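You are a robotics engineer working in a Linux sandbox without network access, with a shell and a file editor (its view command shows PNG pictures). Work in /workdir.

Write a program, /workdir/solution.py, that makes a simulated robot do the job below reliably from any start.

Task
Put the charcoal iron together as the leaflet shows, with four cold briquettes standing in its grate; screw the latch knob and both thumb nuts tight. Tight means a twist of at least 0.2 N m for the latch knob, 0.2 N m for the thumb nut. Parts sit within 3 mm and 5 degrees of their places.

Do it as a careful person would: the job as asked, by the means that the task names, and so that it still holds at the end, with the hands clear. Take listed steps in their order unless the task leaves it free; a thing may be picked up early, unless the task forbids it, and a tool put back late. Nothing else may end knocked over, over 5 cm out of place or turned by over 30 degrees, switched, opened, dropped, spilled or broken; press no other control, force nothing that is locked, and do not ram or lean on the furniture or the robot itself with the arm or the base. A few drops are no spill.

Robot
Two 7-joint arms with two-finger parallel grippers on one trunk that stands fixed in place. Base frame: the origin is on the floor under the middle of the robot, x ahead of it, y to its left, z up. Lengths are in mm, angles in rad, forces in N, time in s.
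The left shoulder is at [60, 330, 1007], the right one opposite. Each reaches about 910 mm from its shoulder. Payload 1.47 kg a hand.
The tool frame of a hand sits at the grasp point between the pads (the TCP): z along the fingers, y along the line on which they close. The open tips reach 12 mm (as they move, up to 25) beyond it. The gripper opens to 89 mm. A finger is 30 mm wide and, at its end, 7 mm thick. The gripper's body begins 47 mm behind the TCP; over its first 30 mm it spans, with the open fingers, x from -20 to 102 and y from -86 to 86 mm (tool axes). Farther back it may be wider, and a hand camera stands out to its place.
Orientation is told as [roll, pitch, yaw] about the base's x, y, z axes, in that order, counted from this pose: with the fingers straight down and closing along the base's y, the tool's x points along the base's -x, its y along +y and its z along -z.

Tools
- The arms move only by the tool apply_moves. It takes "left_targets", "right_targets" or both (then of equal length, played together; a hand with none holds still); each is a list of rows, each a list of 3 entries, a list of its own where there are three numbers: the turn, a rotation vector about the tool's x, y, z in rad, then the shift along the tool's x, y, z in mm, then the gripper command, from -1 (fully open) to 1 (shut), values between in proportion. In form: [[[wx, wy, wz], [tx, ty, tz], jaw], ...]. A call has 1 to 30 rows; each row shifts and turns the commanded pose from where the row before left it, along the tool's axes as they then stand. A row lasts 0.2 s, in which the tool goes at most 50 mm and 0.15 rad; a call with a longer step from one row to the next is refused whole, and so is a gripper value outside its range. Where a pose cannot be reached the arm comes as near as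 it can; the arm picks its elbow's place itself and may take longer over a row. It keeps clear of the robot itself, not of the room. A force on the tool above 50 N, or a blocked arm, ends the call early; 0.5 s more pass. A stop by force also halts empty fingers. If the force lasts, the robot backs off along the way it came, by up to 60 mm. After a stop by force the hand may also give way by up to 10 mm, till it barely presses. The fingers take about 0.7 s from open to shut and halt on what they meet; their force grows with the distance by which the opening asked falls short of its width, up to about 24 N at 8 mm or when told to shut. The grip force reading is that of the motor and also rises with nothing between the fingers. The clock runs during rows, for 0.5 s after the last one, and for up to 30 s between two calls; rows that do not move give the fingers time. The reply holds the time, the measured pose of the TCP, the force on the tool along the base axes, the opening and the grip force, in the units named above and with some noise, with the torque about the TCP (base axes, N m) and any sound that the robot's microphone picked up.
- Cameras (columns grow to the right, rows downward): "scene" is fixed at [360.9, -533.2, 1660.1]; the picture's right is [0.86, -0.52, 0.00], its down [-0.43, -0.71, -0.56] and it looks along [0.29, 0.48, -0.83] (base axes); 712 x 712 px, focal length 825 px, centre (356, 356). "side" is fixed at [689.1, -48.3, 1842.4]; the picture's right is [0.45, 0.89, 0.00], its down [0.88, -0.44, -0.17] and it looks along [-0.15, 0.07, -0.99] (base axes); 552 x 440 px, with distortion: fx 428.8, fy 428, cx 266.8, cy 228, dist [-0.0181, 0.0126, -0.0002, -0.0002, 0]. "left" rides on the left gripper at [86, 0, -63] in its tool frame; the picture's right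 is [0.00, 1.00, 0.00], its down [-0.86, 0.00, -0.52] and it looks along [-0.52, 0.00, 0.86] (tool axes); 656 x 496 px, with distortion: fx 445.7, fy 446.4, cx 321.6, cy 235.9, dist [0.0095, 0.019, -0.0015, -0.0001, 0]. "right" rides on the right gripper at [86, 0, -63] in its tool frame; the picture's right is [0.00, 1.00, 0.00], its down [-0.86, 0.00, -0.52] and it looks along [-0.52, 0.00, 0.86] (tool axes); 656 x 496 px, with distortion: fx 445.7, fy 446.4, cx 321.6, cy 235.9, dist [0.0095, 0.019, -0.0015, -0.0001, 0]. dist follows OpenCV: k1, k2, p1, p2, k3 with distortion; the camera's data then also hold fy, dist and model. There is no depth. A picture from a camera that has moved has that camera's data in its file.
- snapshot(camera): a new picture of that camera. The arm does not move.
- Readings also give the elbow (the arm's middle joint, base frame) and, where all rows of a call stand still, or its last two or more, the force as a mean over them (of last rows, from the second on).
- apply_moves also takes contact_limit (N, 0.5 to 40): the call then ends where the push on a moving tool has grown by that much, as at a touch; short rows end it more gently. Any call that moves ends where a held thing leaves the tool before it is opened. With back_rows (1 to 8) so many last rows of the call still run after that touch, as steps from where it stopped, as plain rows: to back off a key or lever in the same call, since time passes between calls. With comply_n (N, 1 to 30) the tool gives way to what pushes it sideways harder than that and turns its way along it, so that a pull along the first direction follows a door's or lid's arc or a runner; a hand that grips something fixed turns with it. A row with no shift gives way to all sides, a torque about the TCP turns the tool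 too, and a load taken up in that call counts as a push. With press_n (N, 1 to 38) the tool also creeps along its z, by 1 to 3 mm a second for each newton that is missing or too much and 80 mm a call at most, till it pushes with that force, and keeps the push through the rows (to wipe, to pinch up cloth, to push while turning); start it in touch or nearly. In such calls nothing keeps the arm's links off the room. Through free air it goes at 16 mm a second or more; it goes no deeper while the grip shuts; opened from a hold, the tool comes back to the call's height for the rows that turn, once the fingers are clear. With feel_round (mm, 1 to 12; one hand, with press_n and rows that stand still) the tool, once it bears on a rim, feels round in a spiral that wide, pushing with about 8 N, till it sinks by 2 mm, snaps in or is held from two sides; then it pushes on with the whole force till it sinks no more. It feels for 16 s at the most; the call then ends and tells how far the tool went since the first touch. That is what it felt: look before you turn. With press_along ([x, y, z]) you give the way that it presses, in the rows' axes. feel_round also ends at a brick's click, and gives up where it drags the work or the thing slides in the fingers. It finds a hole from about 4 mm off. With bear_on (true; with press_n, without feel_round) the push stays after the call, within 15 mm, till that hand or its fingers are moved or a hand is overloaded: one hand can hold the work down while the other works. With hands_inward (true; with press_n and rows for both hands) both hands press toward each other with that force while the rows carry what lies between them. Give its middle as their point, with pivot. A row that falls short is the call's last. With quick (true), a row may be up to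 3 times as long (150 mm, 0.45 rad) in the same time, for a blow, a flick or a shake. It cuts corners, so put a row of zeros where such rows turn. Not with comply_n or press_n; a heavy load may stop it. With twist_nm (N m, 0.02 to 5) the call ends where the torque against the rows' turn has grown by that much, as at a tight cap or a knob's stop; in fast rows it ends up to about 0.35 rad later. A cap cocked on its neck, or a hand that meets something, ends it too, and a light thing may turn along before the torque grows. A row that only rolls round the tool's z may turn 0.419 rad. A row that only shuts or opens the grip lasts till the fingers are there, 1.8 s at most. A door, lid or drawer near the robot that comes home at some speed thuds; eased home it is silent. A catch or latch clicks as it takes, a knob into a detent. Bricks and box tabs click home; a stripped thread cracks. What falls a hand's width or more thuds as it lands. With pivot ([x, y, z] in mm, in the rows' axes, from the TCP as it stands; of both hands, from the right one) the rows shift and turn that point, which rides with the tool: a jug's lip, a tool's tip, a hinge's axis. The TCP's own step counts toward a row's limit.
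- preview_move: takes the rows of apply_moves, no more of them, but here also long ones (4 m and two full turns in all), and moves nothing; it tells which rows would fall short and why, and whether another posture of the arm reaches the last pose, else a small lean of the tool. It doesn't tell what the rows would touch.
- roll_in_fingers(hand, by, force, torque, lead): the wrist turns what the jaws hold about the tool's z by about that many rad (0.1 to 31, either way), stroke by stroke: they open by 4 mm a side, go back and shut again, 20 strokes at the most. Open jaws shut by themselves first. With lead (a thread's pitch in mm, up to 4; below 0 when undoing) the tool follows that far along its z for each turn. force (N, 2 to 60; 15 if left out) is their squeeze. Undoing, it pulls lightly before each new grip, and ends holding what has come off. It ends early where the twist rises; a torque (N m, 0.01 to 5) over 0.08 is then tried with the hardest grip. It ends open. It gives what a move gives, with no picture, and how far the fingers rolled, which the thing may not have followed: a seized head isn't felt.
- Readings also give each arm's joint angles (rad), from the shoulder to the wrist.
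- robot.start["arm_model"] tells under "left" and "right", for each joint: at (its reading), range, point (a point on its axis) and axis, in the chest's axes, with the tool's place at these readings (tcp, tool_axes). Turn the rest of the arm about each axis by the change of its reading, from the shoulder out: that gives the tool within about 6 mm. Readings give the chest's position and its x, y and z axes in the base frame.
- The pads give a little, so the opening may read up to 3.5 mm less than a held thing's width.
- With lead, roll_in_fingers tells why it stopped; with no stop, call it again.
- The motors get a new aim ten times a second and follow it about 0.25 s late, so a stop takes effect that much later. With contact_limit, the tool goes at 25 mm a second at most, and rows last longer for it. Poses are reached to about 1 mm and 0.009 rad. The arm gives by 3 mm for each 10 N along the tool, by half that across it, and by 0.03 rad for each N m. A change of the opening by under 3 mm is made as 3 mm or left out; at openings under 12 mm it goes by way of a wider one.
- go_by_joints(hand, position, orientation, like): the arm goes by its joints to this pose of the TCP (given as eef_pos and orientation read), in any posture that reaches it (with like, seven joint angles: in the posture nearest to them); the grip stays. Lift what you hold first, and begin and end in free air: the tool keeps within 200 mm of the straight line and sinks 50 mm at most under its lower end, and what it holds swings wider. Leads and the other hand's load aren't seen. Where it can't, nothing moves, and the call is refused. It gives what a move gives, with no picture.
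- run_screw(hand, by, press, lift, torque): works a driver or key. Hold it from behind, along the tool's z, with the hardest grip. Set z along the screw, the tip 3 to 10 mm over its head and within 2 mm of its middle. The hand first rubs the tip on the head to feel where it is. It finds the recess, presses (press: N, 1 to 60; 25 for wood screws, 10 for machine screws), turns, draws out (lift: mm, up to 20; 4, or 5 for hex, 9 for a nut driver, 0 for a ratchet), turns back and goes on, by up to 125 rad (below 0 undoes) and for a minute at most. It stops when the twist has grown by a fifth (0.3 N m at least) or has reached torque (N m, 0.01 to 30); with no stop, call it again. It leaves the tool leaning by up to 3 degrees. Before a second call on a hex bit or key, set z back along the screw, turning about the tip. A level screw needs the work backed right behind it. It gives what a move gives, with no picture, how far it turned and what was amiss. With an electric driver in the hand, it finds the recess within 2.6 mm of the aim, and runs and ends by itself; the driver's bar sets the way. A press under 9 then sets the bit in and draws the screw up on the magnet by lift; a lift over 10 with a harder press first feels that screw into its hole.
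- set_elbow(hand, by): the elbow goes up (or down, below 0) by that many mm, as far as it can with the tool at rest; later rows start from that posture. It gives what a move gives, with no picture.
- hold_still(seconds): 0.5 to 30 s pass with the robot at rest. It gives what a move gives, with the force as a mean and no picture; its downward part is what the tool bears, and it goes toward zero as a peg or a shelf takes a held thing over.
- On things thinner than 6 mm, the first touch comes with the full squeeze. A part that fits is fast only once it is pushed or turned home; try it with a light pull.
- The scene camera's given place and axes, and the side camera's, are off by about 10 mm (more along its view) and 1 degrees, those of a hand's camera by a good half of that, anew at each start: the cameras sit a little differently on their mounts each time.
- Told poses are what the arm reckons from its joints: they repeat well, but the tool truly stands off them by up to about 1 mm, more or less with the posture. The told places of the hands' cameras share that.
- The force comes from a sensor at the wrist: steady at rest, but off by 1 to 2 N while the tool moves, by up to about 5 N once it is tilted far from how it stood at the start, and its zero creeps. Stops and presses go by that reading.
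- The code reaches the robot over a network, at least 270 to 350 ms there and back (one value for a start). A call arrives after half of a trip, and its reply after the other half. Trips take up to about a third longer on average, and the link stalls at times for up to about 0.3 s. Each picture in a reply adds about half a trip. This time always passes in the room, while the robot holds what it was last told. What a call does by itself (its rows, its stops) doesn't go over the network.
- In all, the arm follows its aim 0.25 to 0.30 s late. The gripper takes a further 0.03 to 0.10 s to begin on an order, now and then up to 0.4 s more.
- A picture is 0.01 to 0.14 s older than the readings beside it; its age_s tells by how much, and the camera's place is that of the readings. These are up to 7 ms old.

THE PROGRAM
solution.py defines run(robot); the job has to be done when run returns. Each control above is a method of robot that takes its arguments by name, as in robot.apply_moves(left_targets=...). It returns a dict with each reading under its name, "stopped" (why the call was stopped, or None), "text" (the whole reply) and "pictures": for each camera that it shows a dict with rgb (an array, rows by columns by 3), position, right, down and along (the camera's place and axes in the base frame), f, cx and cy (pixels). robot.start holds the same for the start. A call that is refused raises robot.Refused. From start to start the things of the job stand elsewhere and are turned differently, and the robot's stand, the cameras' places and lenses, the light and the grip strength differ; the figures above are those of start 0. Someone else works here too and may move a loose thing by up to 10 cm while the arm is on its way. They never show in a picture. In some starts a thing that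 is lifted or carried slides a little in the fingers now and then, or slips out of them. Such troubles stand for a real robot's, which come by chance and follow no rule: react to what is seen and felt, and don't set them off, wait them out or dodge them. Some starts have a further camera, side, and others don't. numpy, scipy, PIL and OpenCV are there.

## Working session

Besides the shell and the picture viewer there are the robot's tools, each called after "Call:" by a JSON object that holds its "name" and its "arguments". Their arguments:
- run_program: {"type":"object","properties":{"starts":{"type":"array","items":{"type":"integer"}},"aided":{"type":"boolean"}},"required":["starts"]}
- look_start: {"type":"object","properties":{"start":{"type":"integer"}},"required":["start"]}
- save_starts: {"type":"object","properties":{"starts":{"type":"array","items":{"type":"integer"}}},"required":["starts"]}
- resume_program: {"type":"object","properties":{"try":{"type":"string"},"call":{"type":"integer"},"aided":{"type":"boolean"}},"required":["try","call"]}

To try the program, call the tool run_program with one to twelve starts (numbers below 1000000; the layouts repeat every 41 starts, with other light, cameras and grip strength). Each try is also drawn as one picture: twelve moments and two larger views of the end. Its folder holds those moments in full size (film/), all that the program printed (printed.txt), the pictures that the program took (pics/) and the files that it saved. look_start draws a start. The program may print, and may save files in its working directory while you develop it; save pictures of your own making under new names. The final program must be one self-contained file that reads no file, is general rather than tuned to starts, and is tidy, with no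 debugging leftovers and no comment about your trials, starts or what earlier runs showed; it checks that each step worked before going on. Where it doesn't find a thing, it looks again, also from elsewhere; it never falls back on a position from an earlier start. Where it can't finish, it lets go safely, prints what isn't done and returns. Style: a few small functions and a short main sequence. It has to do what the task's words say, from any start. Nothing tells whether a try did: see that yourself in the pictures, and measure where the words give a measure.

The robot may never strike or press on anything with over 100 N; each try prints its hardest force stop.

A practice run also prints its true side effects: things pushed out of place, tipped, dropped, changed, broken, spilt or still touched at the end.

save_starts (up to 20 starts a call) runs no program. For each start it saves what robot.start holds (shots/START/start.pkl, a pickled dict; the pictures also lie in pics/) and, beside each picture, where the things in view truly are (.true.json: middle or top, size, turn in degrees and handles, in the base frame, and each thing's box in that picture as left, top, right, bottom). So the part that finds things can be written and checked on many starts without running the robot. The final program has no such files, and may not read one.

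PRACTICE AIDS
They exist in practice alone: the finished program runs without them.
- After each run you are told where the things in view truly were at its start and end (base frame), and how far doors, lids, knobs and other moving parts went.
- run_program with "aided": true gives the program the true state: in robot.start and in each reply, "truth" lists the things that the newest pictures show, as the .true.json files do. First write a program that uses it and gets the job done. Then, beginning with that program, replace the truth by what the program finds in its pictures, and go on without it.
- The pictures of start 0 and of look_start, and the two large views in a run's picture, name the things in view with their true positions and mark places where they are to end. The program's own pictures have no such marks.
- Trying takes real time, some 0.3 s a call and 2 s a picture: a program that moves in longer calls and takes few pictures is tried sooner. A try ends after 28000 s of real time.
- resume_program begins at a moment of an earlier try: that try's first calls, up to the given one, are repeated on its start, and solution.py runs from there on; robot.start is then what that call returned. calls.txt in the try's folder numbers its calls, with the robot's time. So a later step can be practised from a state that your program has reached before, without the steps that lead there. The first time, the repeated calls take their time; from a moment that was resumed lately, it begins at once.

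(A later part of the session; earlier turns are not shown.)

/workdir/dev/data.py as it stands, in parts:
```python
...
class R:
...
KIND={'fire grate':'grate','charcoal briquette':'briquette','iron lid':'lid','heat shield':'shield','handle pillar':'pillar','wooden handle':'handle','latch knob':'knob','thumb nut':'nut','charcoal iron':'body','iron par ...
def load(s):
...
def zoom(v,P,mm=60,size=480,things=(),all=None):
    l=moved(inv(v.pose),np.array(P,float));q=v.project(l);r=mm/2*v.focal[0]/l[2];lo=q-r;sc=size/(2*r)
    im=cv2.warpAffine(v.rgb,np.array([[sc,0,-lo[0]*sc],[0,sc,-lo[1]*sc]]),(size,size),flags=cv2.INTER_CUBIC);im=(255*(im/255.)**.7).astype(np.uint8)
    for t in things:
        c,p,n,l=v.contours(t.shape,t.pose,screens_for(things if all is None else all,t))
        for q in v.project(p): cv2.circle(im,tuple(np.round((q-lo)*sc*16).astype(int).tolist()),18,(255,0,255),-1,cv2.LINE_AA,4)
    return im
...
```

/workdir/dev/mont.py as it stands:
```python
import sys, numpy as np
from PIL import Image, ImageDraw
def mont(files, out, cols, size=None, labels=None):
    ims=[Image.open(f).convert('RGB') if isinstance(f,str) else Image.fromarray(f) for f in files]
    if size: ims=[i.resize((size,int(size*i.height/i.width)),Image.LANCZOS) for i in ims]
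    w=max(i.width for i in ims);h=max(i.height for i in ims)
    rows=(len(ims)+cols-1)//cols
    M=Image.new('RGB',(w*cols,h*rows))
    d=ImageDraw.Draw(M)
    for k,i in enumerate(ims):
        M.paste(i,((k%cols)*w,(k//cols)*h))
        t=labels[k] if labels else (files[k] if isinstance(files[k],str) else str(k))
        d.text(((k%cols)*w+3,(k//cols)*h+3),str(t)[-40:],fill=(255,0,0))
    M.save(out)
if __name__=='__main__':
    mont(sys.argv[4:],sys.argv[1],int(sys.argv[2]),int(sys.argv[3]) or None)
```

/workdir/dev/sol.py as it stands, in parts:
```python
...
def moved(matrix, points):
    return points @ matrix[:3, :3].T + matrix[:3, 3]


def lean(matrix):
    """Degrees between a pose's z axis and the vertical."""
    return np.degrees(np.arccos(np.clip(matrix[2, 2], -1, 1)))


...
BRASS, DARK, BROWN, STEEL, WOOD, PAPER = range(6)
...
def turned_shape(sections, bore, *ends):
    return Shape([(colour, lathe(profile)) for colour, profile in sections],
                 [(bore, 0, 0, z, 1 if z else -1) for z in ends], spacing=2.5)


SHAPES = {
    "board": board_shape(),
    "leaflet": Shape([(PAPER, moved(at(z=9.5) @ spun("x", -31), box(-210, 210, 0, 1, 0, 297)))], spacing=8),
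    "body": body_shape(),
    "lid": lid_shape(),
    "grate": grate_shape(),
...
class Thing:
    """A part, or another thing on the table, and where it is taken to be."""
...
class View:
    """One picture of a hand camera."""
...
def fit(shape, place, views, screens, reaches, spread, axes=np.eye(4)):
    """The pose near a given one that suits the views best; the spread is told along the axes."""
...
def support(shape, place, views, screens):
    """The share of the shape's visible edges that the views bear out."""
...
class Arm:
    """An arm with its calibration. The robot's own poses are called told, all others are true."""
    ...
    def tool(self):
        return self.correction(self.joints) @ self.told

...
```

```bash
cd /workdir; L=runs/019_start2/log.txt; grep -n -e "==== STEP" -e "SETBACK" $L; grep -e '< check_load' -e '= refit' -e '< lower' -e '> pick' -e 'STEP' -e '> set_down' -e '> search' $L | sed -E 's/ +/ /g' | cut -c1-170 | head -90
```

```text
73:[87 132s] ==== STEP 0 grate real 148
113:[116 213s] ==== STEP 1 briquette real 234
159:[151 277s] ==== STEP 2 briquette real 301
199:[180 328s] ==== STEP 3 briquette real 359
273:[236 421s] ==== STEP 4 briquette real 472
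292:[250 447s]  ! SETBACK carry the briquette cannot be set down as it is held
293:[250 447s] ! SETBACK insert the briquette cannot be set down as it is held
334:[280 498s]  ! SETBACK carry the briquette cannot be set down as it is held
335:[280 498s] ! SETBACK insert the briquette cannot be set down as it is held
370:[307 543s] ! SETBACK pick the briquette slipped out
429:[355 627s] ==== STEP 5 lid real 686
471:[386 683s] ==== STEP 6 knob real 758
704:[562 1022s] ! SETBACK pick the knob slipped out
938:[865 1479s]  ! SETBACK search not found: knob
939:[865 1479s] ! SETBACK recover not found: knob
[87 132s] ==== STEP 0 grate real 148
[87 132s] > pick grate right cost0.0 at[440.2 236.1 776.5] lean0 grasp[-2.2 0. 48.2] tilt-0
[93 172s] = refit grate q0.64 moved [-0.6 0.4 0. ] est[439.6 236.5 776.5] lean0.2 err[-1.4 0.5 1.5] tilt0 dyaw-0.1
[99 181s] < check_load slid[-0.6 -0. 0.5 0.1 -0.2 -0. ] q0.61 est[439.1 235.9 826.7] lean0.1 err[-0.9 0.9 1.7] tilt0 dyaw-0.2
[104 189s] < check_load slid[-0.6 -0.2 -6.8 -0.4 1.2 -0. ] q0.56 est[515.5 -80.2 866.9] lean1.5 err[0.5 0.8 1.9] tilt1 dyaw-0.1
[104 189s] = refit body q0.00 moved [0. 0. 0.] est[515.1 -97.5 794.6] lean0.0 err[0.1 0.5 0.6] tilt0 dyaw0.0
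[107 199s] < lower True off[ 0.8 -0.2 0.9]
[116 213s] = refit grate q0.57 moved [-1.9 -0.5 0.5] est[514. -80.9 789.7] lean0.5 err[0. 1.1 2.7] tilt0 dyaw0.0
[116 213s] ==== STEP 1 briquette real 234
[116 213s] > pick briquette left cost0.8 at[414.8 68.2 771.9] lean0 grasp[ 7. 0. 44.5] tilt-0
[123 230s] = refit briquette q0.64 moved [0.2 0.1 0.2] est[415. 68.3 772.1] lean0.0 err[-0. 0.3 0.1] tilt0
[129 239s] < check_load slid[-0.9 -0. -0.3 0.3 1.5 0.1] q0.53 est[414.5 68.1 822.5] lean1.4 err[-0.5 0.1 0.5] tilt0
[137 253s] < check_load slid[ 2.9 -0.1 -1.2 -0.2 -3.6 0. ] q0.47 est[513.8 -7.4 866.5] lean3.5 err[-0.2 -0.4 -0.5] tilt1
[137 253s] = refit grate q0.61 moved [ 0.1 0.2 -0. ] est[514.1 -80.6 789.7] lean0.5 err[0.1 1.4 2.7] tilt0 dyaw0.0
[139 258s] < lower True off[ 0.4 -0.1 -1.4]
[151 277s] = refit briquette q0.46 moved [-0.1 0.4 0.4] est[514.4 -6.1 792.4] lean0.7 err[-0.6 -0.1 0.4] tilt0
[151 277s] ==== STEP 2 briquette real 301
[151 277s] > pick briquette right cost0.1 at[647.2 -39.5 772. ] lean0 grasp[-0. 0. 39.] tilt-0
[157 290s] = refit briquette q0.69 moved [-0.4 -0.1 -0. ] est[646.8 -39.6 772. ] lean0.0 err[-0.2 0.4 0. ] tilt0
[163 299s] < check_load slid[ 2.7 0.2 0.4 0.1 -2.3 0. ] q0.69 est[646.9 -38.3 821.6] lean2.4 err[-0.1 1.7 -0.4] tilt0
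[169 310s] < check_load slid[-1.4 -0.2 0.6 -0.1 1.5 0. ] q0.46 est[513.9 -42.1 848.8] lean1.7 err[-0.1 -0.1 0.8] tilt3
[169 310s] = refit grate q0.61 moved [ 0. 0.4 -0.1] est[514.1 -80.5 789.6] lean0.5 err[0.1 1.5 2.6] tilt0 dyaw0.0
[171 314s] < lower True off[-0.1 -0.7 -0.9]
[180 328s] = refit briquette q0.48 moved [-0.2 0. -0.5] est[513.7 -42.9 792. ] lean0.5 err[-0.3 0.1 -0. ] tilt0
[180 328s] ==== STEP 3 briquette real 359
[180 328s] > pick briquette left cost7.0 at[709. 141.6 754.1] lean88 grasp[-17.7 0. 41.7] tilt-45
[186 344s] = refit briquette q0.40 moved [0.1 0.1 0.1] est[709.1 141.7 754.2] lean92.4 err[0.1 0.7 0.2] tilt90
[192 352s] < check_load slid[-0.9 -0. 0.5 -0.1 0.2 0.1] q0.60 est[708.6 141.7 805.4] lean92.2 err[-0.4 0.7 1.4] tilt90
[192 352s] > set_down 
[197 360s] < check_load slid[ 0.2 0. -0.2 0. 0.4 -0. ] q0.62 est[434.5 105.1 821.7] lean0.3 err[1.5 0.1 0.7] tilt178
[199 364s] < lower True off[ 0.5 -0. 0.7]
[208 378s] = refit briquette q0.79 moved [-1.3 0.1 -0.2] est[433.9 105.2 772.4] lean0.2 err[-0.1 0.2 0.4] tilt180
[208 378s] > pick briquette left cost0.1 at[433.8 105.2 771.9] lean0 grasp[-0. 0. 39.] tilt-0
[213 388s] = refit briquette q0.67 moved [-0.1 0. 0.1] est[433.7 105.2 772. ] lean0.1 err[-0.3 0.2 -0. ] tilt180
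[219 397s] < check_load slid[ 1.8 -0.1 0.1 0. -2.3 0. ] q0.68 est[432.8 105.7 821.4] lean2.3 err[-1.2 0.7 -0.6] tilt180
[224 403s] < check_load slid[-0.3 -0.1 0.3 -0.1 0. 0. ] q0.49 est[ 514.5 -115. 846.4] lean0.8 err[-0.5 1. 0.4] tilt178
[224 403s] = refit grate q0.57 moved [ 0.5 -1. -0.1] est[514.5 -81.9 789.7] lean0.5 err[0.5 0.1 2.7] tilt0 dyaw0.0
[226 407s] < lower True off[ 0.4 0. -1.4]
[236 421s] = refit briquette q0.55 moved [-0.1 -0.3 0.1] est[ 514.7 -115.8 792.3] lean1.2 err[-0.3 0.2 0.3] tilt180
[236 421s] ==== STEP 4 briquette real 472
[236 421s] > pick briquette right cost8.1 at[700.4 208. 753.6] lean88 grasp[-16.3 0. 38.3] tilt-30
[244 438s] = refit briquette q0.39 moved [ 0.1 -0.1 0.1] est[700.5 207.9 753.7] lean93.5 err[ 0.5 -0.1 -0.3] tilt90
[250 447s] < check_load slid[ 1. -0.1 1.7 0.1 -3.7 -0.2] q0.54 est[699.7 207.5 805.6] lean97.2 err[-1.3 -0.5 2.6] tilt90
[251 449s] > set_down 
[254 452s] < check_load slid[-1.4 0.1 -0.6 0. 4.8 -0. ] q0.59 est[701.1 207.5 804.1] lean89.0 err[-0.9 0.5 2.1] tilt93
[256 456s] < lower True off[-0. 0.4 1.5]
[266 474s] = refit briquette q0.63 moved [ 1. -0.1 -0.6] est[701.4 208.3 754.7] lean89.9 err[-0.6 0.3 0.7] tilt90
[266 474s] > pick briquette right cost7.8 at[701.4 208.3 754.7] lean90 grasp[-16.3 0. 38.3] tilt-30
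[274 489s] = refit briquette q0.41 moved [-0.3 0.2 0. ] est[701.1 208.4 754.7] lean90.3 err[-0.9 0.4 0.7] tilt90
[280 498s] < check_load slid[ 0.6 0. 0.2 0. -1.8 -0.1] q0.64 est[701.3 208.5 805.8] lean91.9 err[-0.7 0.5 1.8] tilt90
[281 500s] > set_down 
[284 503s] < check_load slid[-0. -0. -0. -0.1 0.1 0.1] q0.62 est[701.2 208.1 805.7] lean90.4 err[-0.8 0.1 2.7] tilt91
[286 507s] < lower True off[-0.1 0.6 1. ]
[296 524s] = refit briquette q0.63 moved [ 0.7 -0.1 -0.5] est[701.7 208.8 755.1] lean89.7 err[-0.3 0.8 1.1] tilt90
[296 524s] > pick briquette left cost5.6 at[701.7 208.8 755.1] lean90 grasp[-16.3 0. 38.3] tilt-30
[303 535s] = refit briquette q0.39 moved [-0.5 -0.2 -0.1] est[701.2 208.6 755. ] lean89.8 err[-0.8 0.6 1. ] tilt90
[308 545s] > search 
[324 572s] > pick briquette left cost9.0 at[691. 208. 753.7] lean89 grasp[-17.6 0. 40.4] tilt-30
[329 582s] = refit briquette q0.38 moved [-0.5 0. 0.2] est[690.5 208. 753.9] lean91.2 err[-0.5 0. -0.1] tilt90
[335 591s] < check_load slid[-0.4 0. 0.4 -0.1 -0.4 0.1] q0.61 est[690.6 207.9 805.3] lean91.7 err[-1.4 -0.1 1.3] tilt90
[341 603s] < check_load slid[ 0.3 -0.2 -0.4 -0.1 0.2 0.1] q0.62 est[ 513.5 -151. 868.4] lean0.5 err[-0.5 1. 1.4] tilt178
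[341 603s] = refit grate q0.45 moved [-0.2 0.9 -0.1] est[513.9 -80. 789.6] lean0.5 err[-0.1 2. 2.6] tilt0 dyaw0.0
[343 608s] < lower True off[ 0.2 0.4 -0.6]
[355 627s] = refit briquette q0.52 moved [-0.6 -0.9 -0.1] est[ 513.5 -150.2 792.9] lean0.6 err[-0.5 -0.2 0.9] tilt180
[355 627s] ==== STEP 5 lid real 686
[355 627s] > pick lid right cost1.5 at[ 435.6 -395.8 800.9] lean0 grasp[-30.5 0. 31.7] tilt-0
[363 644s] = refit lid q0.60 moved [0.6 0.3 0.2] est[ 436.2 -395.4 801.1] lean0.1 err[ 1.2 -0.4 0.1] tilt0 dyaw0.0
[369 654s] < check_load slid[ 0.4 0. 0.2 -0. 0.5 0.4] q0.58 est[ 436.9 -395.8 851.3] lean0.5 err[1.9 0.2 0.3] tilt0 dyaw0.5
[374 662s] < check_load slid[ 0.4 -0.5 0.6 -0.3 -0.5 -0.2] q0.56 est[ 515.7 -100.4 921.5] lean0.7 err[ 1.7 -0.4 0.5] tilt1 dyaw-0.2
[374 662s] = refit body q0.55 moved [ 0.2 -0. 0. ] est[515.3 -97.5 794.7] lean0.0 err[0.3 0.5 0.7] tilt0 dyaw0.1
[377 669s] < lower True off[0.3 0.3 0.1]
[386 683s] = refit lid q0.57 moved [-0.7 0.1 0.2] est[515. -99.2 871.5] lean0.3 err[-0. -0.2 0.5] tilt0 dyaw0.3
[386 683s] ==== STEP 6 knob real 758
[386 683s] > pick knob left cost7.4 at[ 327.9 -198.9 754.1] lean89 grasp[-17.6 0. 43.4] tilt-30
[395 703s] = refit knob q0.70 moved [-0.1 0.6 0. ] est[ 327.9 -198.3 754.1] lean88.0 err[-0.1 0.7 0.1] tilt90
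[401 711s] < check_load slid[-0.2 -0.1 -0.3 0.2 -0.5 -0.3] q0.67 est[ 327.3 -198.8 803.9] lean88.6 err[-0.7 0.2 -0.1] tilt90
[407 722s] < check_load slid[-0.4 -0.2 -0.4 -0.1 1.2 0.1] q0.56 est[ 515.2 -188.4 902.8] lean1.4 err[0.2 0.6 0.8] tilt0
[407 722s] = refit lid q0.41 moved [-0.4 -0.1 -0.1] est[514.6 -99.2 871.4] lean0.3 err[-0.4 -0.2 0.4] tilt0 dyaw0.3
[410 733s] < lower True off[-0.1 0.9 -0.1]
[421 754s] = refit knob q0.60 moved [ 0.4 0.1 -0. ] est[ 515.3 -187.2 850.9] lean1.0 err[ 0.3 0.8 -0.1] tilt0
[542 991s] = refit knob q0.39 moved [-0.5 -0.3 -3.5] est[ 514.3 -187.6 847.4] lean0.3 err[-0.7 0.4 4.4] tilt0
[542 991s] > search 
[552 1007s] > pick knob right cost0.0 at[ 515.2 -187.9 844.5] lean0 grasp[-0. 0. 42.] tilt-0
[558 1015s] = refit knob q0.56 moved [-0.7 1.2 -0.1] est[ 514.5 -186.8 844.4] lean0.0 err[-0.5 1.2 1.4] tilt0
[563 1024s] > search 
```

```bash
cd /workdir; dev/lg 019_start2 407 440; echo ...; dev/lg 019_start2 505 563;  echo ...; dev/lg 019_start2 303 308; dev/lg 019_start2 104 107;
```

```text
[407 722s] < check_load slid[-0.4 -0.2 -0.4 -0.1 1.2 0.1] q0.56 est[ 515.2 -188.4 902.8] lean1.4 err[0.2 0.6 0.8] tilt0
[407 722s] = refit lid q0.41 moved [-0.4 -0.1 -0.1] est[514.6 -99.2 871.4] lean0.3 err[-0.4 -0.2 0.4] tilt0 dyaw0.3
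[407 722s] > lower 
[408 725s] . l 3 p [ 500.1 -196.7 888. ] w 27.5 F [-0.6 -0.7 1.1] Tz 0.01 
[409 727s] . l 5 cl4 p [ 500. -197.2 881.6] w 27.5 F [-0.6 -0.6 1.8] Tz -0.01 STOP row 5 the force on the tool changed
[410 733s] . l 4 {'press_n': 6, 'feel_round': 4} p [ 499.7 -196.7 876.4] w 27.2 F [-0.4 -0.2 1.9] Tz -0.03 STOP row 4 it sank and bears again, or is held from two sides; the commanded pose is now the 
[410 733s] < lower True off[-0.1 0.9 -0.1]
[410 733s] > release 
[411 734s] . l 2 p [ 499.7 -196.6 876.4] w 35.8 F [-0.6 -0.1 1.2] Tz -0.02 
[412 736s] . l 5 p [ 499.6 -196.3 925.7] w 35.8 F [-0.4 -0.3 1.4] Tz 0.01 
[412 736s] > screw 
[417 748s] . r 2 p [ 300.1 -480.2 1090. ] w 39.0 F [ 0.1 -0.2 0.4] Tz -0.02 
[421 754s] = refit knob q0.60 moved [ 0.4 0.1 -0. ] est[ 515.3 -187.2 850.9] lean1.0 err[ 0.3 0.8 -0.1] tilt0
[422 757s] . r 11 cl6 p [ 515.4 -188. 874. ] w 39.0 F [ 0. -0.4 0.5] Tz -0.01 
[422 757s] > regrip 
[423 758s] . r 2 p [ 515.4 -188. 874.3] w 39.0 F [ 0.1 -0.4 0.4] Tz -0.01 
[424 761s] . r 8 p [ 515.3 -187.2 874. ] w 39.0 F [ 0.2 -0.1 0.4] Tz -0.02 
[425 762s] . r 1 p [ 515.3 -187.2 874.1] w 39.0 F [ 0.1 -0.2 0.4] Tz -0.02 
[426 764s] . r 2 p [ 515. -187.7 874.1] w 27.2 F [-1. -1.7 1. ] Tz -0.04 
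[426 764s] < regrip [-1. -1.4 -0. ]
[427 767s] . r 14 {'twist_nm': 0.16} p [ 515.3 -187.9 874. ] w 27.2 F [ 0.3 -0.5 0.5] Tz -0.02 
[427 767s] > regrip 
[428 769s] . r 2 p [ 515.3 -187.8 874. ] w 38.7 F [ 0. -0.4 0.4] Tz -0.02 
[429 771s] . r 8 p [ 515.3 -187.9 874.1] w 38.7 F [ 0.1 -0.2 0.3] Tz -0.01 
[430 772s] . r 1 p [ 515.5 -187.9 874.2] w 38.7 F [ 0. -0.3 0.3] Tz -0.01 
[431 774s] . r 2 p [ 515.4 -188.1 874.3] w 28.2 F [-0.7 -0.9 0.8] Tz -0.01 
[431 774s] < regrip [-0.5 -0.7 -0. ]
[432 777s] . r 14 {'twist_nm': 0.16} p [ 514.9 -188.1 874. ] w 28.2 F [-0.2 -0.3 0.3] Tz -0.01 
[432 777s] > regrip 
[433 779s] . r 2 p [ 514.9 -188.1 874. ] w 39.0 F [-0.1 -0.5 0.3] Tz -0.01 
[434 781s] . r 8 p [ 515.1 -188. 874.1] w 39.0 F [-0.3 -0.1 0.2] Tz -0.01 
[435 782s] . r 1 p [ 515.3 -187.6 874.3] w 39.0 F [ 0.1 -0.2 0.4] Tz -0.01 
[436 784s] . r 2 p [ 515.1 -187.9 874.5] w 27.5 F [-1.1 -1.5 1. ] Tz -0.01 
[436 784s] < regrip [-0.8 -1.1 -0. ]
[437 788s] . r 14 {'twist_nm': 0.16} p [ 515.1 -187.9 874.1] w 27.5 F [ 0.4 -0.4 0.2] Tz -0.01 
[437 788s] > regrip 
[438 789s] . r 2 p [ 515. -187.9 874.9] w 39.0 F [ 0.2 -0.2 0.3] Tz -0.01 
[439 791s] . r 8 p [ 515.4 -188.1 874.6] w 39.0 F [ 0.3 -0.3 0.4] Tz -0.02 
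[440 792s] . r 1 p [ 515.3 -187.6 875.3] w 39.0 F [ 0.2 -0.4 0.5] Tz -0.02 
...
[505 924s] . r 1 p [ 514.8 -187.7 874.7] w 39.0 F [ 0.1 -0.4 0.4] Tz -0.01 
[506 926s] . r 2 p [ 514.8 -187.8 874.8] w 28.2 F [-0.2 -0.6 0.5] Tz -0.02 
[506 926s] < regrip [0.1 0.1 0. ]
[507 930s] . r 14 {'twist_nm': 0.16} p [ 515.5 -187.5 874.6] w 28.2 F [2.3 0.5 0.3] Tz 0.03 
[507 930s] > regrip 
[508 931s] . r 2 p [ 514.3 -187.7 875.2] w 38.4 F [-0.3 -0.4 0.3] Tz -0.01 
[509 934s] . r 8 p [ 514.4 -187.8 874.7] w 38.4 F [-0.1 -0.5 0.3] Tz -0.01 
[510 935s] . r 1 p [ 514.4 -188.2 874.8] w 38.4 F [-0.1 -0.4 0. ] Tz -0.01 
[511 936s] . r 2 p [ 514.8 -187.8 874.9] w 27.5 F [ 0.1 -0.3 0.2] Tz 0.0 
[511 936s] < regrip [0.2 0.3 0. ]
[512 940s] . r 14 {'twist_nm': 0.16} p [ 515.2 -188. 874.7] w 27.5 F [0. 0.1 0.2] Tz -0.02 
[512 940s] > regrip 
[513 941s] . r 2 p [ 514.8 -188.1 875.4] w 39.0 F [-0.1 -0.3 0.4] Tz -0.01 
[514 944s] . r 8 p [ 514.7 -188. 875.5] w 39.0 F [-0.3 -0.5 0.3] Tz -0.01 
[515 945s] . r 1 p [ 514.9 -188.1 875.6] w 39.0 F [-0.1 -0.4 0.4] Tz 0.0 
[516 946s] . r 2 p [ 515. -187.9 875.6] w 27.2 F [0.1 0. 0.6] Tz -0.03 
[516 946s] < regrip [0.2 0.3 0. ]
[517 950s] . r 14 {'twist_nm': 0.16} p [ 515.2 -188.1 875.2] w 27.2 F [0.4 0.3 0.2] Tz -0.02 
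[517 950s] > regrip 
[518 952s] . r 2 p [ 515.1 -188. 876.2] w 39.0 F [-0.2 -0.5 0.3] Tz -0.01 
[519 954s] . r 8 p [ 515.2 -187.4 875.5] w 39.0 F [ 0. -0.4 0.2] Tz 0.0 
[520 955s] . r 1 p [ 514.9 -187.6 876.1] w 39.0 F [-0.2 -0.6 0.6] Tz 0.0 
[521 957s] . r 2 p [ 514.9 -187.9 876.5] w 28.2 F [ 0. -0.4 0.1] Tz -0.01 
[521 957s] < regrip [0.1 0.2 0. ]
[522 960s] . r 14 {'twist_nm': 0.16} p [ 515. -187.9 876.3] w 28.2 F [-0.7 -0.4 0.6] Tz -0.19 STOP row 11 the torque grew by the amount asked; the commanded pose is now the measured one 
[522 960s] > regrip 
[523 961s] . r 2 p [ 515. -187.9 876.3] w 38.7 F [-0.3 -0.5 0.2] Tz -0.01 
[524 964s] . r 8 p [ 515.2 -188.2 876.6] w 38.7 F [ 0. -0.7 0.2] Tz -0.01 
[525 965s] . r 1 p [ 515.1 -188.5 872.9] w 38.7 F [-0.2 -0.6 0.4] Tz 0.0 
[526 966s] . r 2 p [ 515.2 -188.3 873.1] w 27.2 F [0.5 0.6 0.7] Tz -0.03 
[526 966s] < regrip [0.8 1.1 0. ]
[526 966s] > greatest_twist 
[527 967s] . r 1 p [ 515. -188.2 873.1] w 27.2 F [-0.4 -0.2 0.5] Tz 0.12 
[528 968s] . r 1 p [ 515.1 -188.2 873.1] w 27.2 F [-0.2 -0.5 0.4] Tz 0.21 
[529 970s] . r 1 p [ 515. -188.2 873.1] w 26.9 F [-0.2 -0.4 0.2] Tz 0.24 
[530 970s] . r 1 p [ 515. -188.2 873.1] w 27.2 F [-0.5 -0.8 0.3] Tz 0.34 
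[530 970s] < greatest_twist 0.37
[531 972s] . r 2 p [ 515. -188.2 873.1] w 38.7 F [-0.2 -0.5 0.2] Tz 0.0 
[532 974s] . r 8 p [ 514.3 -188. 958.7] w 38.7 F [-0.1 -0.4 0. ] Tz -0.01 
[532 974s] > sits 
[533 976s] . r 2 p [ 514.5 -187.9 958.5] w 88.3 F [-0.2 -0.6 0.2] Tz -0.01 
[542 991s] = refit knob q0.39 moved [-0.5 -0.3 -3.5] est[ 514.3 -187.6 847.4] lean0.3 err[-0.7 0.4 4.4] tilt0
[542 991s] < sits False
[542 991s] > search 
[551 1004s] = candidates knob [(0.64, '[ 515.2 -187.9 844.5]', 0)]
[551 1004s] > recover 
[552 1007s] . r 5 p [ 502.7 -150. 1139. ] w 88.3 F [ 0.9 -0.2 -0.3] Tz 0.02 
[552 1007s] > pick knob right cost0.0 at[ 515.2 -187.9 844.5] lean0 grasp[-0. 0. 42.] tilt-0
[553 1009s] . r 2 p [ 502.6 -149.9 1139.1] w 39.0 F [ 0.8 -0.3 -0.2] Tz 0.02 
[558 1015s] = refit knob q0.56 moved [-0.7 1.2 -0.1] est[ 514.5 -186.8 844.4] lean0.0 err[-0.5 1.2 1.4] tilt0
[559 1016s] . r 1 p [ 514.9 -187.6 908.1] w 39.0 F [ 0. -0.6 0.3] Tz -0.02 
[560 1019s] . r 9 cl6 p [ 514.7 -187.6 868. ] w 39.0 F [-0.1 -0.9 0.3] Tz 0.0 
[561 1020s] . r 2 p [ 514.7 -187.7 868.1] w 27.2 F [-0.8 -1.3 1.3] Tz 0.03 
[562 1022s] . r 5 p [ 515.9 -186.8 920.4] w 0.0 F [-0.5 -0.6 0.5] Tz 0.0 STOP row 5 the held thing left the tool; the commanded pose is now the measured one 
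[562 1022s] ! SETBACK pick the knob slipped out
[562 1022s] > recover 
[563 1024s] . r 5 p [ 516.4 -187. 970.8] w 0.0 F [-0.2 -0.8 0.1] Tz -0.01 
[563 1024s] > search 
...
[303 535s] = refit briquette q0.39 moved [-0.5 -0.2 -0.1] est[701.2 208.6 755. ] lean89.8 err[-0.8 0.6 1. ] tilt90
[304 537s] . l 1 p [683.3 209.8 812.2] w 39.7 F [-0.3 -0.1 0.7] Tz 0.02 
[305 540s] . l 9 cl6 p [682.9 209.5 772. ] w 39.7 F [-0.6 -0.4 1.2] Tz 0.05 
[306 541s] . l 2 p [682.9 209.6 772.2] w 26.9 F [-0.8 -0.5 1.4] Tz 0.07 
[307 543s] . l 5 p [683.1 210.1 821.5] w 0.0 F [-0.5 -0.5 0.8] Tz 0.08 STOP row 5 the held thing left the tool; the commanded pose is now the measured one 
[307 543s] ! SETBACK pick the briquette slipped out
[307 543s] > recover 
[308 545s] . l 5 p [682.3 210.7 871. ] w 0.0 F [-0.4 -0.5 1. ] Tz 0.06 
[308 545s] > search 
[104 189s] < check_load slid[-0.6 -0.2 -6.8 -0.4 1.2 -0. ] q0.56 est[515.5 -80.2 866.9] lean1.5 err[0.5 0.8 1.9] tilt1 dyaw-0.1
[104 189s] = refit body q0.00 moved [0. 0. 0.] est[515.1 -97.5 794.6] lean0.0 err[0.1 0.5 0.6] tilt0 dyaw0.0
[104 189s] > lower 
[105 191s] . r 2 p [515.6 -79.7 880. ] w 12.2 F [-0.1 -0.3 -4.9] Tz 0.0 
[106 193s] . r 5 cl4 p [515.5 -80. 865.2] w 12.2 F [-0.1 0.1 -5. ] Tz 0.0 
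[107 199s] . r 24 {'press_n': 6, 'comply_n': 2} p [516. -79.8 819.4] w 12.2 F [2.3 0.8 1.6] Tz -0.01 
[107 199s] < lower True off[ 0.8 -0.2 0.9]
[107 199s] > release 
```

```bash
cd /workdir; grep -h REFUSED runs/019_start*/log.txt | cut -d' ' -f3- | sed -E 's/ +/ /g' | sort | uniq -c; cat > dev/tv.py <<'E'
"truth changes along a run"
import sys,pickle,numpy as np
d=pickle.load(open(f'/workdir/runs/{sys.argv[1]}/views.pkl','rb'));last={}
for v in d['views']:
    for t in v['truth']:
        if t['name'] in sys.argv[2:]:
            k=(t['centre'],t['yaw'],t['tilt'])
            if last.get(t['name'])!=k: print(v['n'],t['name'],*k)
            last[t['name']]=k
E
python3 dev/tv.py 019_start2 'charcoal iron'; grep -A3 -B1 -m3 'row 4 it sank' runs/019_start2/log.txt | cut -c1-500 | head -8; sed -n 112,120p runs/019_start5/calls.txt
```

```text
8 charcoal iron [515.0, -98.0, 794.0] -90.0 0
567 charcoal iron [511.0, -100.0, 794.0] -92.0 0
112 208.2 s hold_still
113 208.6 s snapshot
114 211.2 s go_by_joints
115 213.6 s go_by_joints
116 216.0 s go_by_joints
117 218.4 s go_by_joints
118 219.8 s hold_still
119 220.1 s snapshot
120 222.9 s apply_moves
```

```bash
cd /workdir; ls runs/019_start2/pics | sed -n '1,14p;$p' | tr '\n' ' '; cat >> dev/data.py <<'E'
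def runviews(run,want=lambda d:True):
    "views of a wrapped run, each with .d (its record), .things, .held"
    D=pickle.load(open(f'/workdir/runs/{run}/views.pkl','rb'));r=R();r.start=D['start']
    files=sorted(f for f in glob.glob(f'/workdir/runs/{run}/pics/*.png') if not f.split('/')[-1].startswith('000'))
    files=files[len(files)-len(D['views']):]
    for k,(d,f) in enumerate(zip(D['views'],files)):
        if not want(d): continue
        a=Arm(r,d['name']);a.joints,a.width,a.calibration,a.cast=d['joints'],d['width'],d['cal'],d['cast']
        pic=dict(d['pic'],rgb=cv2.imread(f)[...,::-1].copy());v=View(a,pic);v.d=d;v.k=k
        v.rgb=cv2.undistort(pic['rgb'],np.c_[np.r_[np.diag(v.focal),[[0,0]]],[*v.centre,1]],np.array(pic['dist'],float))
        v.things=[Thing(*x) for x in d['things']];yield v
def tru(v,kind,m):
    c=[t for t in v.d['truth'] if KIND.get(t['name'])==kind]
    return min(c,key=lambda t:norm(t['centre']-m)) if c else dict(centre=np.full(3,np.nan),tilt=np.nan,yaw=np.nan)
E
cat > dev/h1.py <<'E'
from data import *
from mont import mont
ims=[];lab=[]
for run in sys.argv[1:]:
  for v in runviews(run,lambda d:d['load']):
    kind,grasp=v.d['load'];sh=SHAPES[kind];place=v.tool@inv(grasp);out=[]
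    for sp in ([2,.4,1,.7,4,1],[1,.4,.7,.5,1,.7],[.7,.3,.5,.3,.3,.5]):
        sp=np.r_[sp[:3],np.radians(sp[3:])]
        g=fit(sh,place,[v],[],(24,16,10,6,4,3),sp,v.tool);m=moved(g,sh.middle);t=tru(v,kind,m)
        out.append(f"q{support(sh,g,[v],[]):.2f} lean{lean(g):5.1f} {m-t['centre']}")
    print(v.d['n'],kind[:5],t['tilt'],' | '.join(out))
    if kind=='briquette' and len(ims)<12: ims.append(zoom(v,m,70,400,[Thing(kind,g)]));lab.append(v.d['n'])
mont(ims,'/tmp/a.png',6,300,lab)
E
cd dev; python3 h1.py 019_start2 019_start5 | sed -E 's/ +/ /g' | grep -v -e grate -e lid
```

```text
000_left.json 000_left.png 000_right.json 000_right.png 000_scene.json 000_scene.png 000_side.json 000_side.png 010_left.json 010_left.png 015_right.json 015_right.png 019_right.json 019_right.png 927_left.png 129 briqu 0 q0.53 lean 1.4 [-0.48 0.08 0.49] | q0.52 lean 0.6 [-0.29 0.2 0.3 ] | q0.49 lean 0.1 [-0.31 0.18 0.36]
137 briqu 1 q0.39 lean 3.2 [-0.18 1.29 0.57] | q0.47 lean 0.4 [-0.18 0.76 0.55] | q0.45 lean 0.5 [-0.2 0.86 0.57]
163 briqu 0 q0.61 lean 0.4 [-0.16 1.12 -0.03] | q0.61 lean 0.2 [-0.17 0.97 0.04] | q0.60 lean 0.1 [-0.19 0.89 0.01]
169 briqu 3 q0.46 lean 1.7 [-0.1 -0.14 0.78] | q0.50 lean 0.4 [-0.15 -0.7 0.41] | q0.48 lean 0.3 [-0.19 -0.86 0.3 ]
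192 briqu 90 q0.60 lean 92.2 [-0.42 0.67 1.38] | q0.59 lean 92.4 [-0.37 0.68 1.18] | q0.58 lean 92.4 [-0.35 0.67 1.02]
197 briqu 178 q0.62 lean 0.3 [1.54 0.12 0.72] | q0.62 lean 0.2 [1.64 0.12 0.7 ] | q0.62 lean 0.2 [1.73 0.12 0.71]
219 briqu 180 q0.68 lean 2.3 [-1.22 0.67 -0.56] | q0.57 lean 0.2 [-0.64 0.29 -0.08] | q0.56 lean 0.0 [-0.63 0.29 -0.16]
224 briqu 178 q0.49 lean 0.8 [-0.54 0.99 0.41] | q0.48 lean 0.8 [-0.59 1.12 0.29] | q0.48 lean 0.8 [-0.6 1.21 0.22]
250 briqu 90 q0.48 lean 97.4 [-1.1 -0.45 1.99] | q0.54 lean 92.9 [-1.06 -0.37 1.46] | q0.50 lean 93.3 [-0.91 -0.37 1.33]
254 briqu 93 q0.59 lean 89.0 [-0.95 0.48 2.06] | q0.43 lean 92.5 [-0.78 0.38 2.35] | q0.46 lean 93.7 [-0.9 0.36 2.66]
280 briqu 90 q0.64 lean 91.9 [-0.71 0.52 1.76] | q0.61 lean 91.3 [-0.75 0.52 1.73] | q0.50 lean 90.2 [-0.9 0.53 1.79]
284 briqu 91 q0.62 lean 90.4 [-0.76 0.06 2.74] | q0.62 lean 90.4 [-0.75 0.07 2.73] | q0.62 lean 90.5 [-0.75 0.07 2.73]
335 briqu 90 q0.45 lean 96.7 [-1.46 -0.14 1.96] | q0.62 lean 91.7 [-1.23 -0.1 1.04] | q0.60 lean 91.3 [-1.22 -0.1 0.96]
341 briqu 178 q0.57 lean 0.9 [-0.49 0.61 1. ] | q0.63 lean 0.4 [-0.47 1.1 1.34] | q0.62 lean 0.4 [-0.51 1.25 1.38]
401 knob 90 q0.67 lean 88.6 [-0.75 0.22 -0.11] | q0.66 lean 88.4 [-0.77 0.24 -0.12] | q0.63 lean 88.1 [-0.76 0.29 -0.11]
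407 knob 0 q0.56 lean 1.4 [0.24 0.61 0.78] | q0.56 lean 0.7 [0.07 0.49 0.82] | q0.55 lean 0.3 [-0.01 0.41 0.85]
130 briqu 0 q0.61 lean 2.0 [-0.52 0.39 0.16] | q0.57 lean 0.3 [0.39 0.14 0.84] | q0.54 lean 0.1 [0.55 0.14 0.94]
136 briqu 2 q0.49 lean 0.5 [-0.42 -0.71 0.6 ] | q0.49 lean 0.5 [-0.43 -0.88 0.45] | q0.49 lean 0.5 [-0.43 -0.98 0.36]
162 briqu 0 q0.71 lean 0.3 [ 0.06 -0.24 0.83] | q0.70 lean 0.2 [ 0.14 -0.14 0.92] | q0.69 lean 0.1 [ 0.21 -0.05 0.97]
168 briqu 0 q0.52 lean 1.3 [ 0.07 -1.08 1.57] | q0.47 lean 0.8 [ 0.11 -0.51 1.23] | q0.50 lean 0.6 [ 0.18 -0.08 1.01]
192 briqu 0 q0.62 lean 0.6 [ 0.26 -0.15 0.76] | q0.62 lean 0.5 [ 0.21 -0.14 0.77] | q0.61 lean 0.2 [ 0.16 -0.11 0.75]
200 briqu 1 q0.48 lean 1.5 [-0.02 0.43 1.05] | q0.48 lean 0.8 [0.08 0.68 0.78] | q0.46 lean 0.7 [0.08 0.79 0.6 ]
223 briqu 0 q0.57 lean 1.7 [0.17 1.16 0.22] | q0.53 lean 0.1 [-0.06 0.64 0.51] | q0.52 lean 0.1 [-0.04 0.58 0.51]
231 briqu 2 q0.50 lean 0.8 [ 0.53 -0.71 0.76] | q0.49 lean 0.7 [ 0.53 -0.91 0.65] | q0.47 lean 0.6 [ 0.52 -1.05 0.57]
290 knob 90 q0.64 lean 91.1 [-0.01 0.62 0.94] | q0.62 lean 91.5 [0.38 0.47 1.34] | q0.58 lean 92.0 [0.54 0.43 1.47]
296 knob 1 q0.58 lean 2.0 [-0.13 0.64 0.25] | q0.55 lean 0.7 [-0.09 0.54 0.33] | q0.56 lean 0.3 [-0.05 0.51 0.43]
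```

View /tmp/a.png

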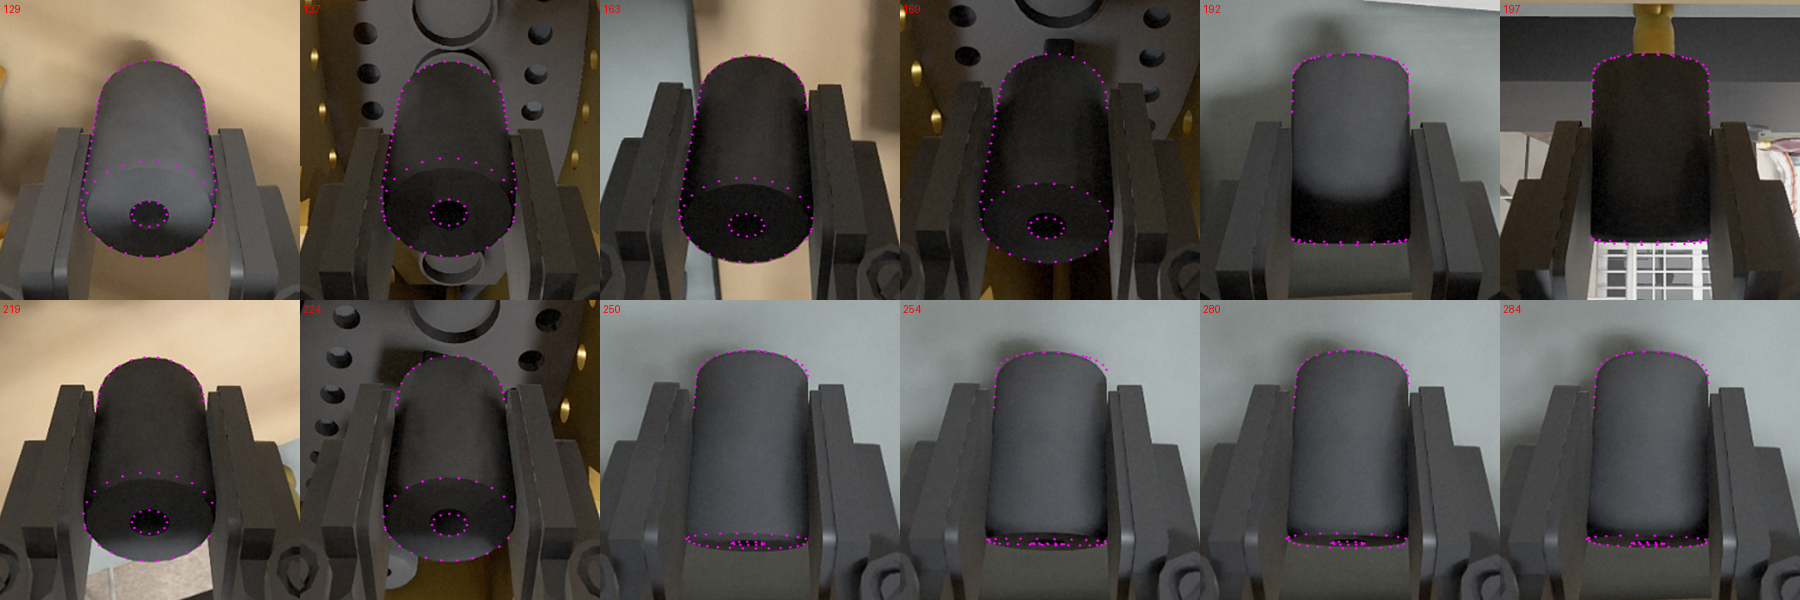

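```bash
cd /workdir/dev; cat > h2.py <<'E'
from data import *
V=[v for run in('019_start2','019_start5') for v in runviews(run,lambda d:d['load'] and d['load'][0]=='briquette')]
sp=np.r_[2,.4,1,np.radians([.7,4,1])]
for prof in ([(12,0),(13.3,.6),(13.9,2)],[(12.3,0),(13.5,1.1),(13.9,2.4)],[(12,0),(13.3,1.2),(13.9,2.6)],[(12.5,0),(13.9,1.4)],[(12.6,0),(13.6,.9),(14,2)],[(12,0),(14,1.8)],[(13,0),(14,1)]):
    sh=turned_shape([(DARK,prof+[(r,40-z) for r,z in prof[::-1]])],3.5,0,40);Q=[];E=[]
    for v in V:
        g=v.tool@inv(v.d['load'][1]);g=fit(sh,g,[v],[],(16,10,6,4,3),sp,v.tool);t=tru(v,'briquette',moved(g,sh.middle));Q.append(support(sh,g,[v],[]))
        if t['tilt'] in(0,180,90): E.append(lean(g)-t['tilt']%180)
    print(prof,round(np.mean(Q),3),np.array(E).round(1))
E
python3 h2.py
```

```text
[(12, 0), (13.3, 0.6), (13.9, 2)] 0.57 [1.  2.3 2.2 1.7 7.4 1.9 2.2 1.1 0.5 1.6 1.  1.6]
[(12.3, 0), (13.5, 1.1), (13.9, 2.4)] 0.593 [0.9 0.3 0.7 0.4 5.2 0.1 3.7 0.3 1.2 0.9 0.8 0.5]
[(12, 0), (13.3, 1.2), (13.9, 2.6)] 0.579 [ 1.1  0.8  1.   0.9  6.  -0.1  3.8  0.8  1.5  0.6  1.   1. ]
[(12.5, 0), (13.9, 1.4)] 0.515 [1.  3.2 1.7 0.3 5.7 2.  4.5 0.2 1.  0.9 1.2 0.2]
[(12.6, 0), (13.6, 0.9), (14, 2)] 0.597 [0.7 0.2 0.4 0.2 5.1 0.2 3.9 0.2 0.7 1.2 0.5 0. ]
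[(12, 0), (14, 1.8)] 0.495 [1.5 1.3 0.7 1.4 8.4 2.1 5.4 1.2 2.2 0.5 1.4 1.3]
[(13, 0), (14, 1)] 0.493 [1.1 3.2 1.6 0.3 5.  2.8 3.9 0.6 1.5 0.6 1.7 0.3]
```

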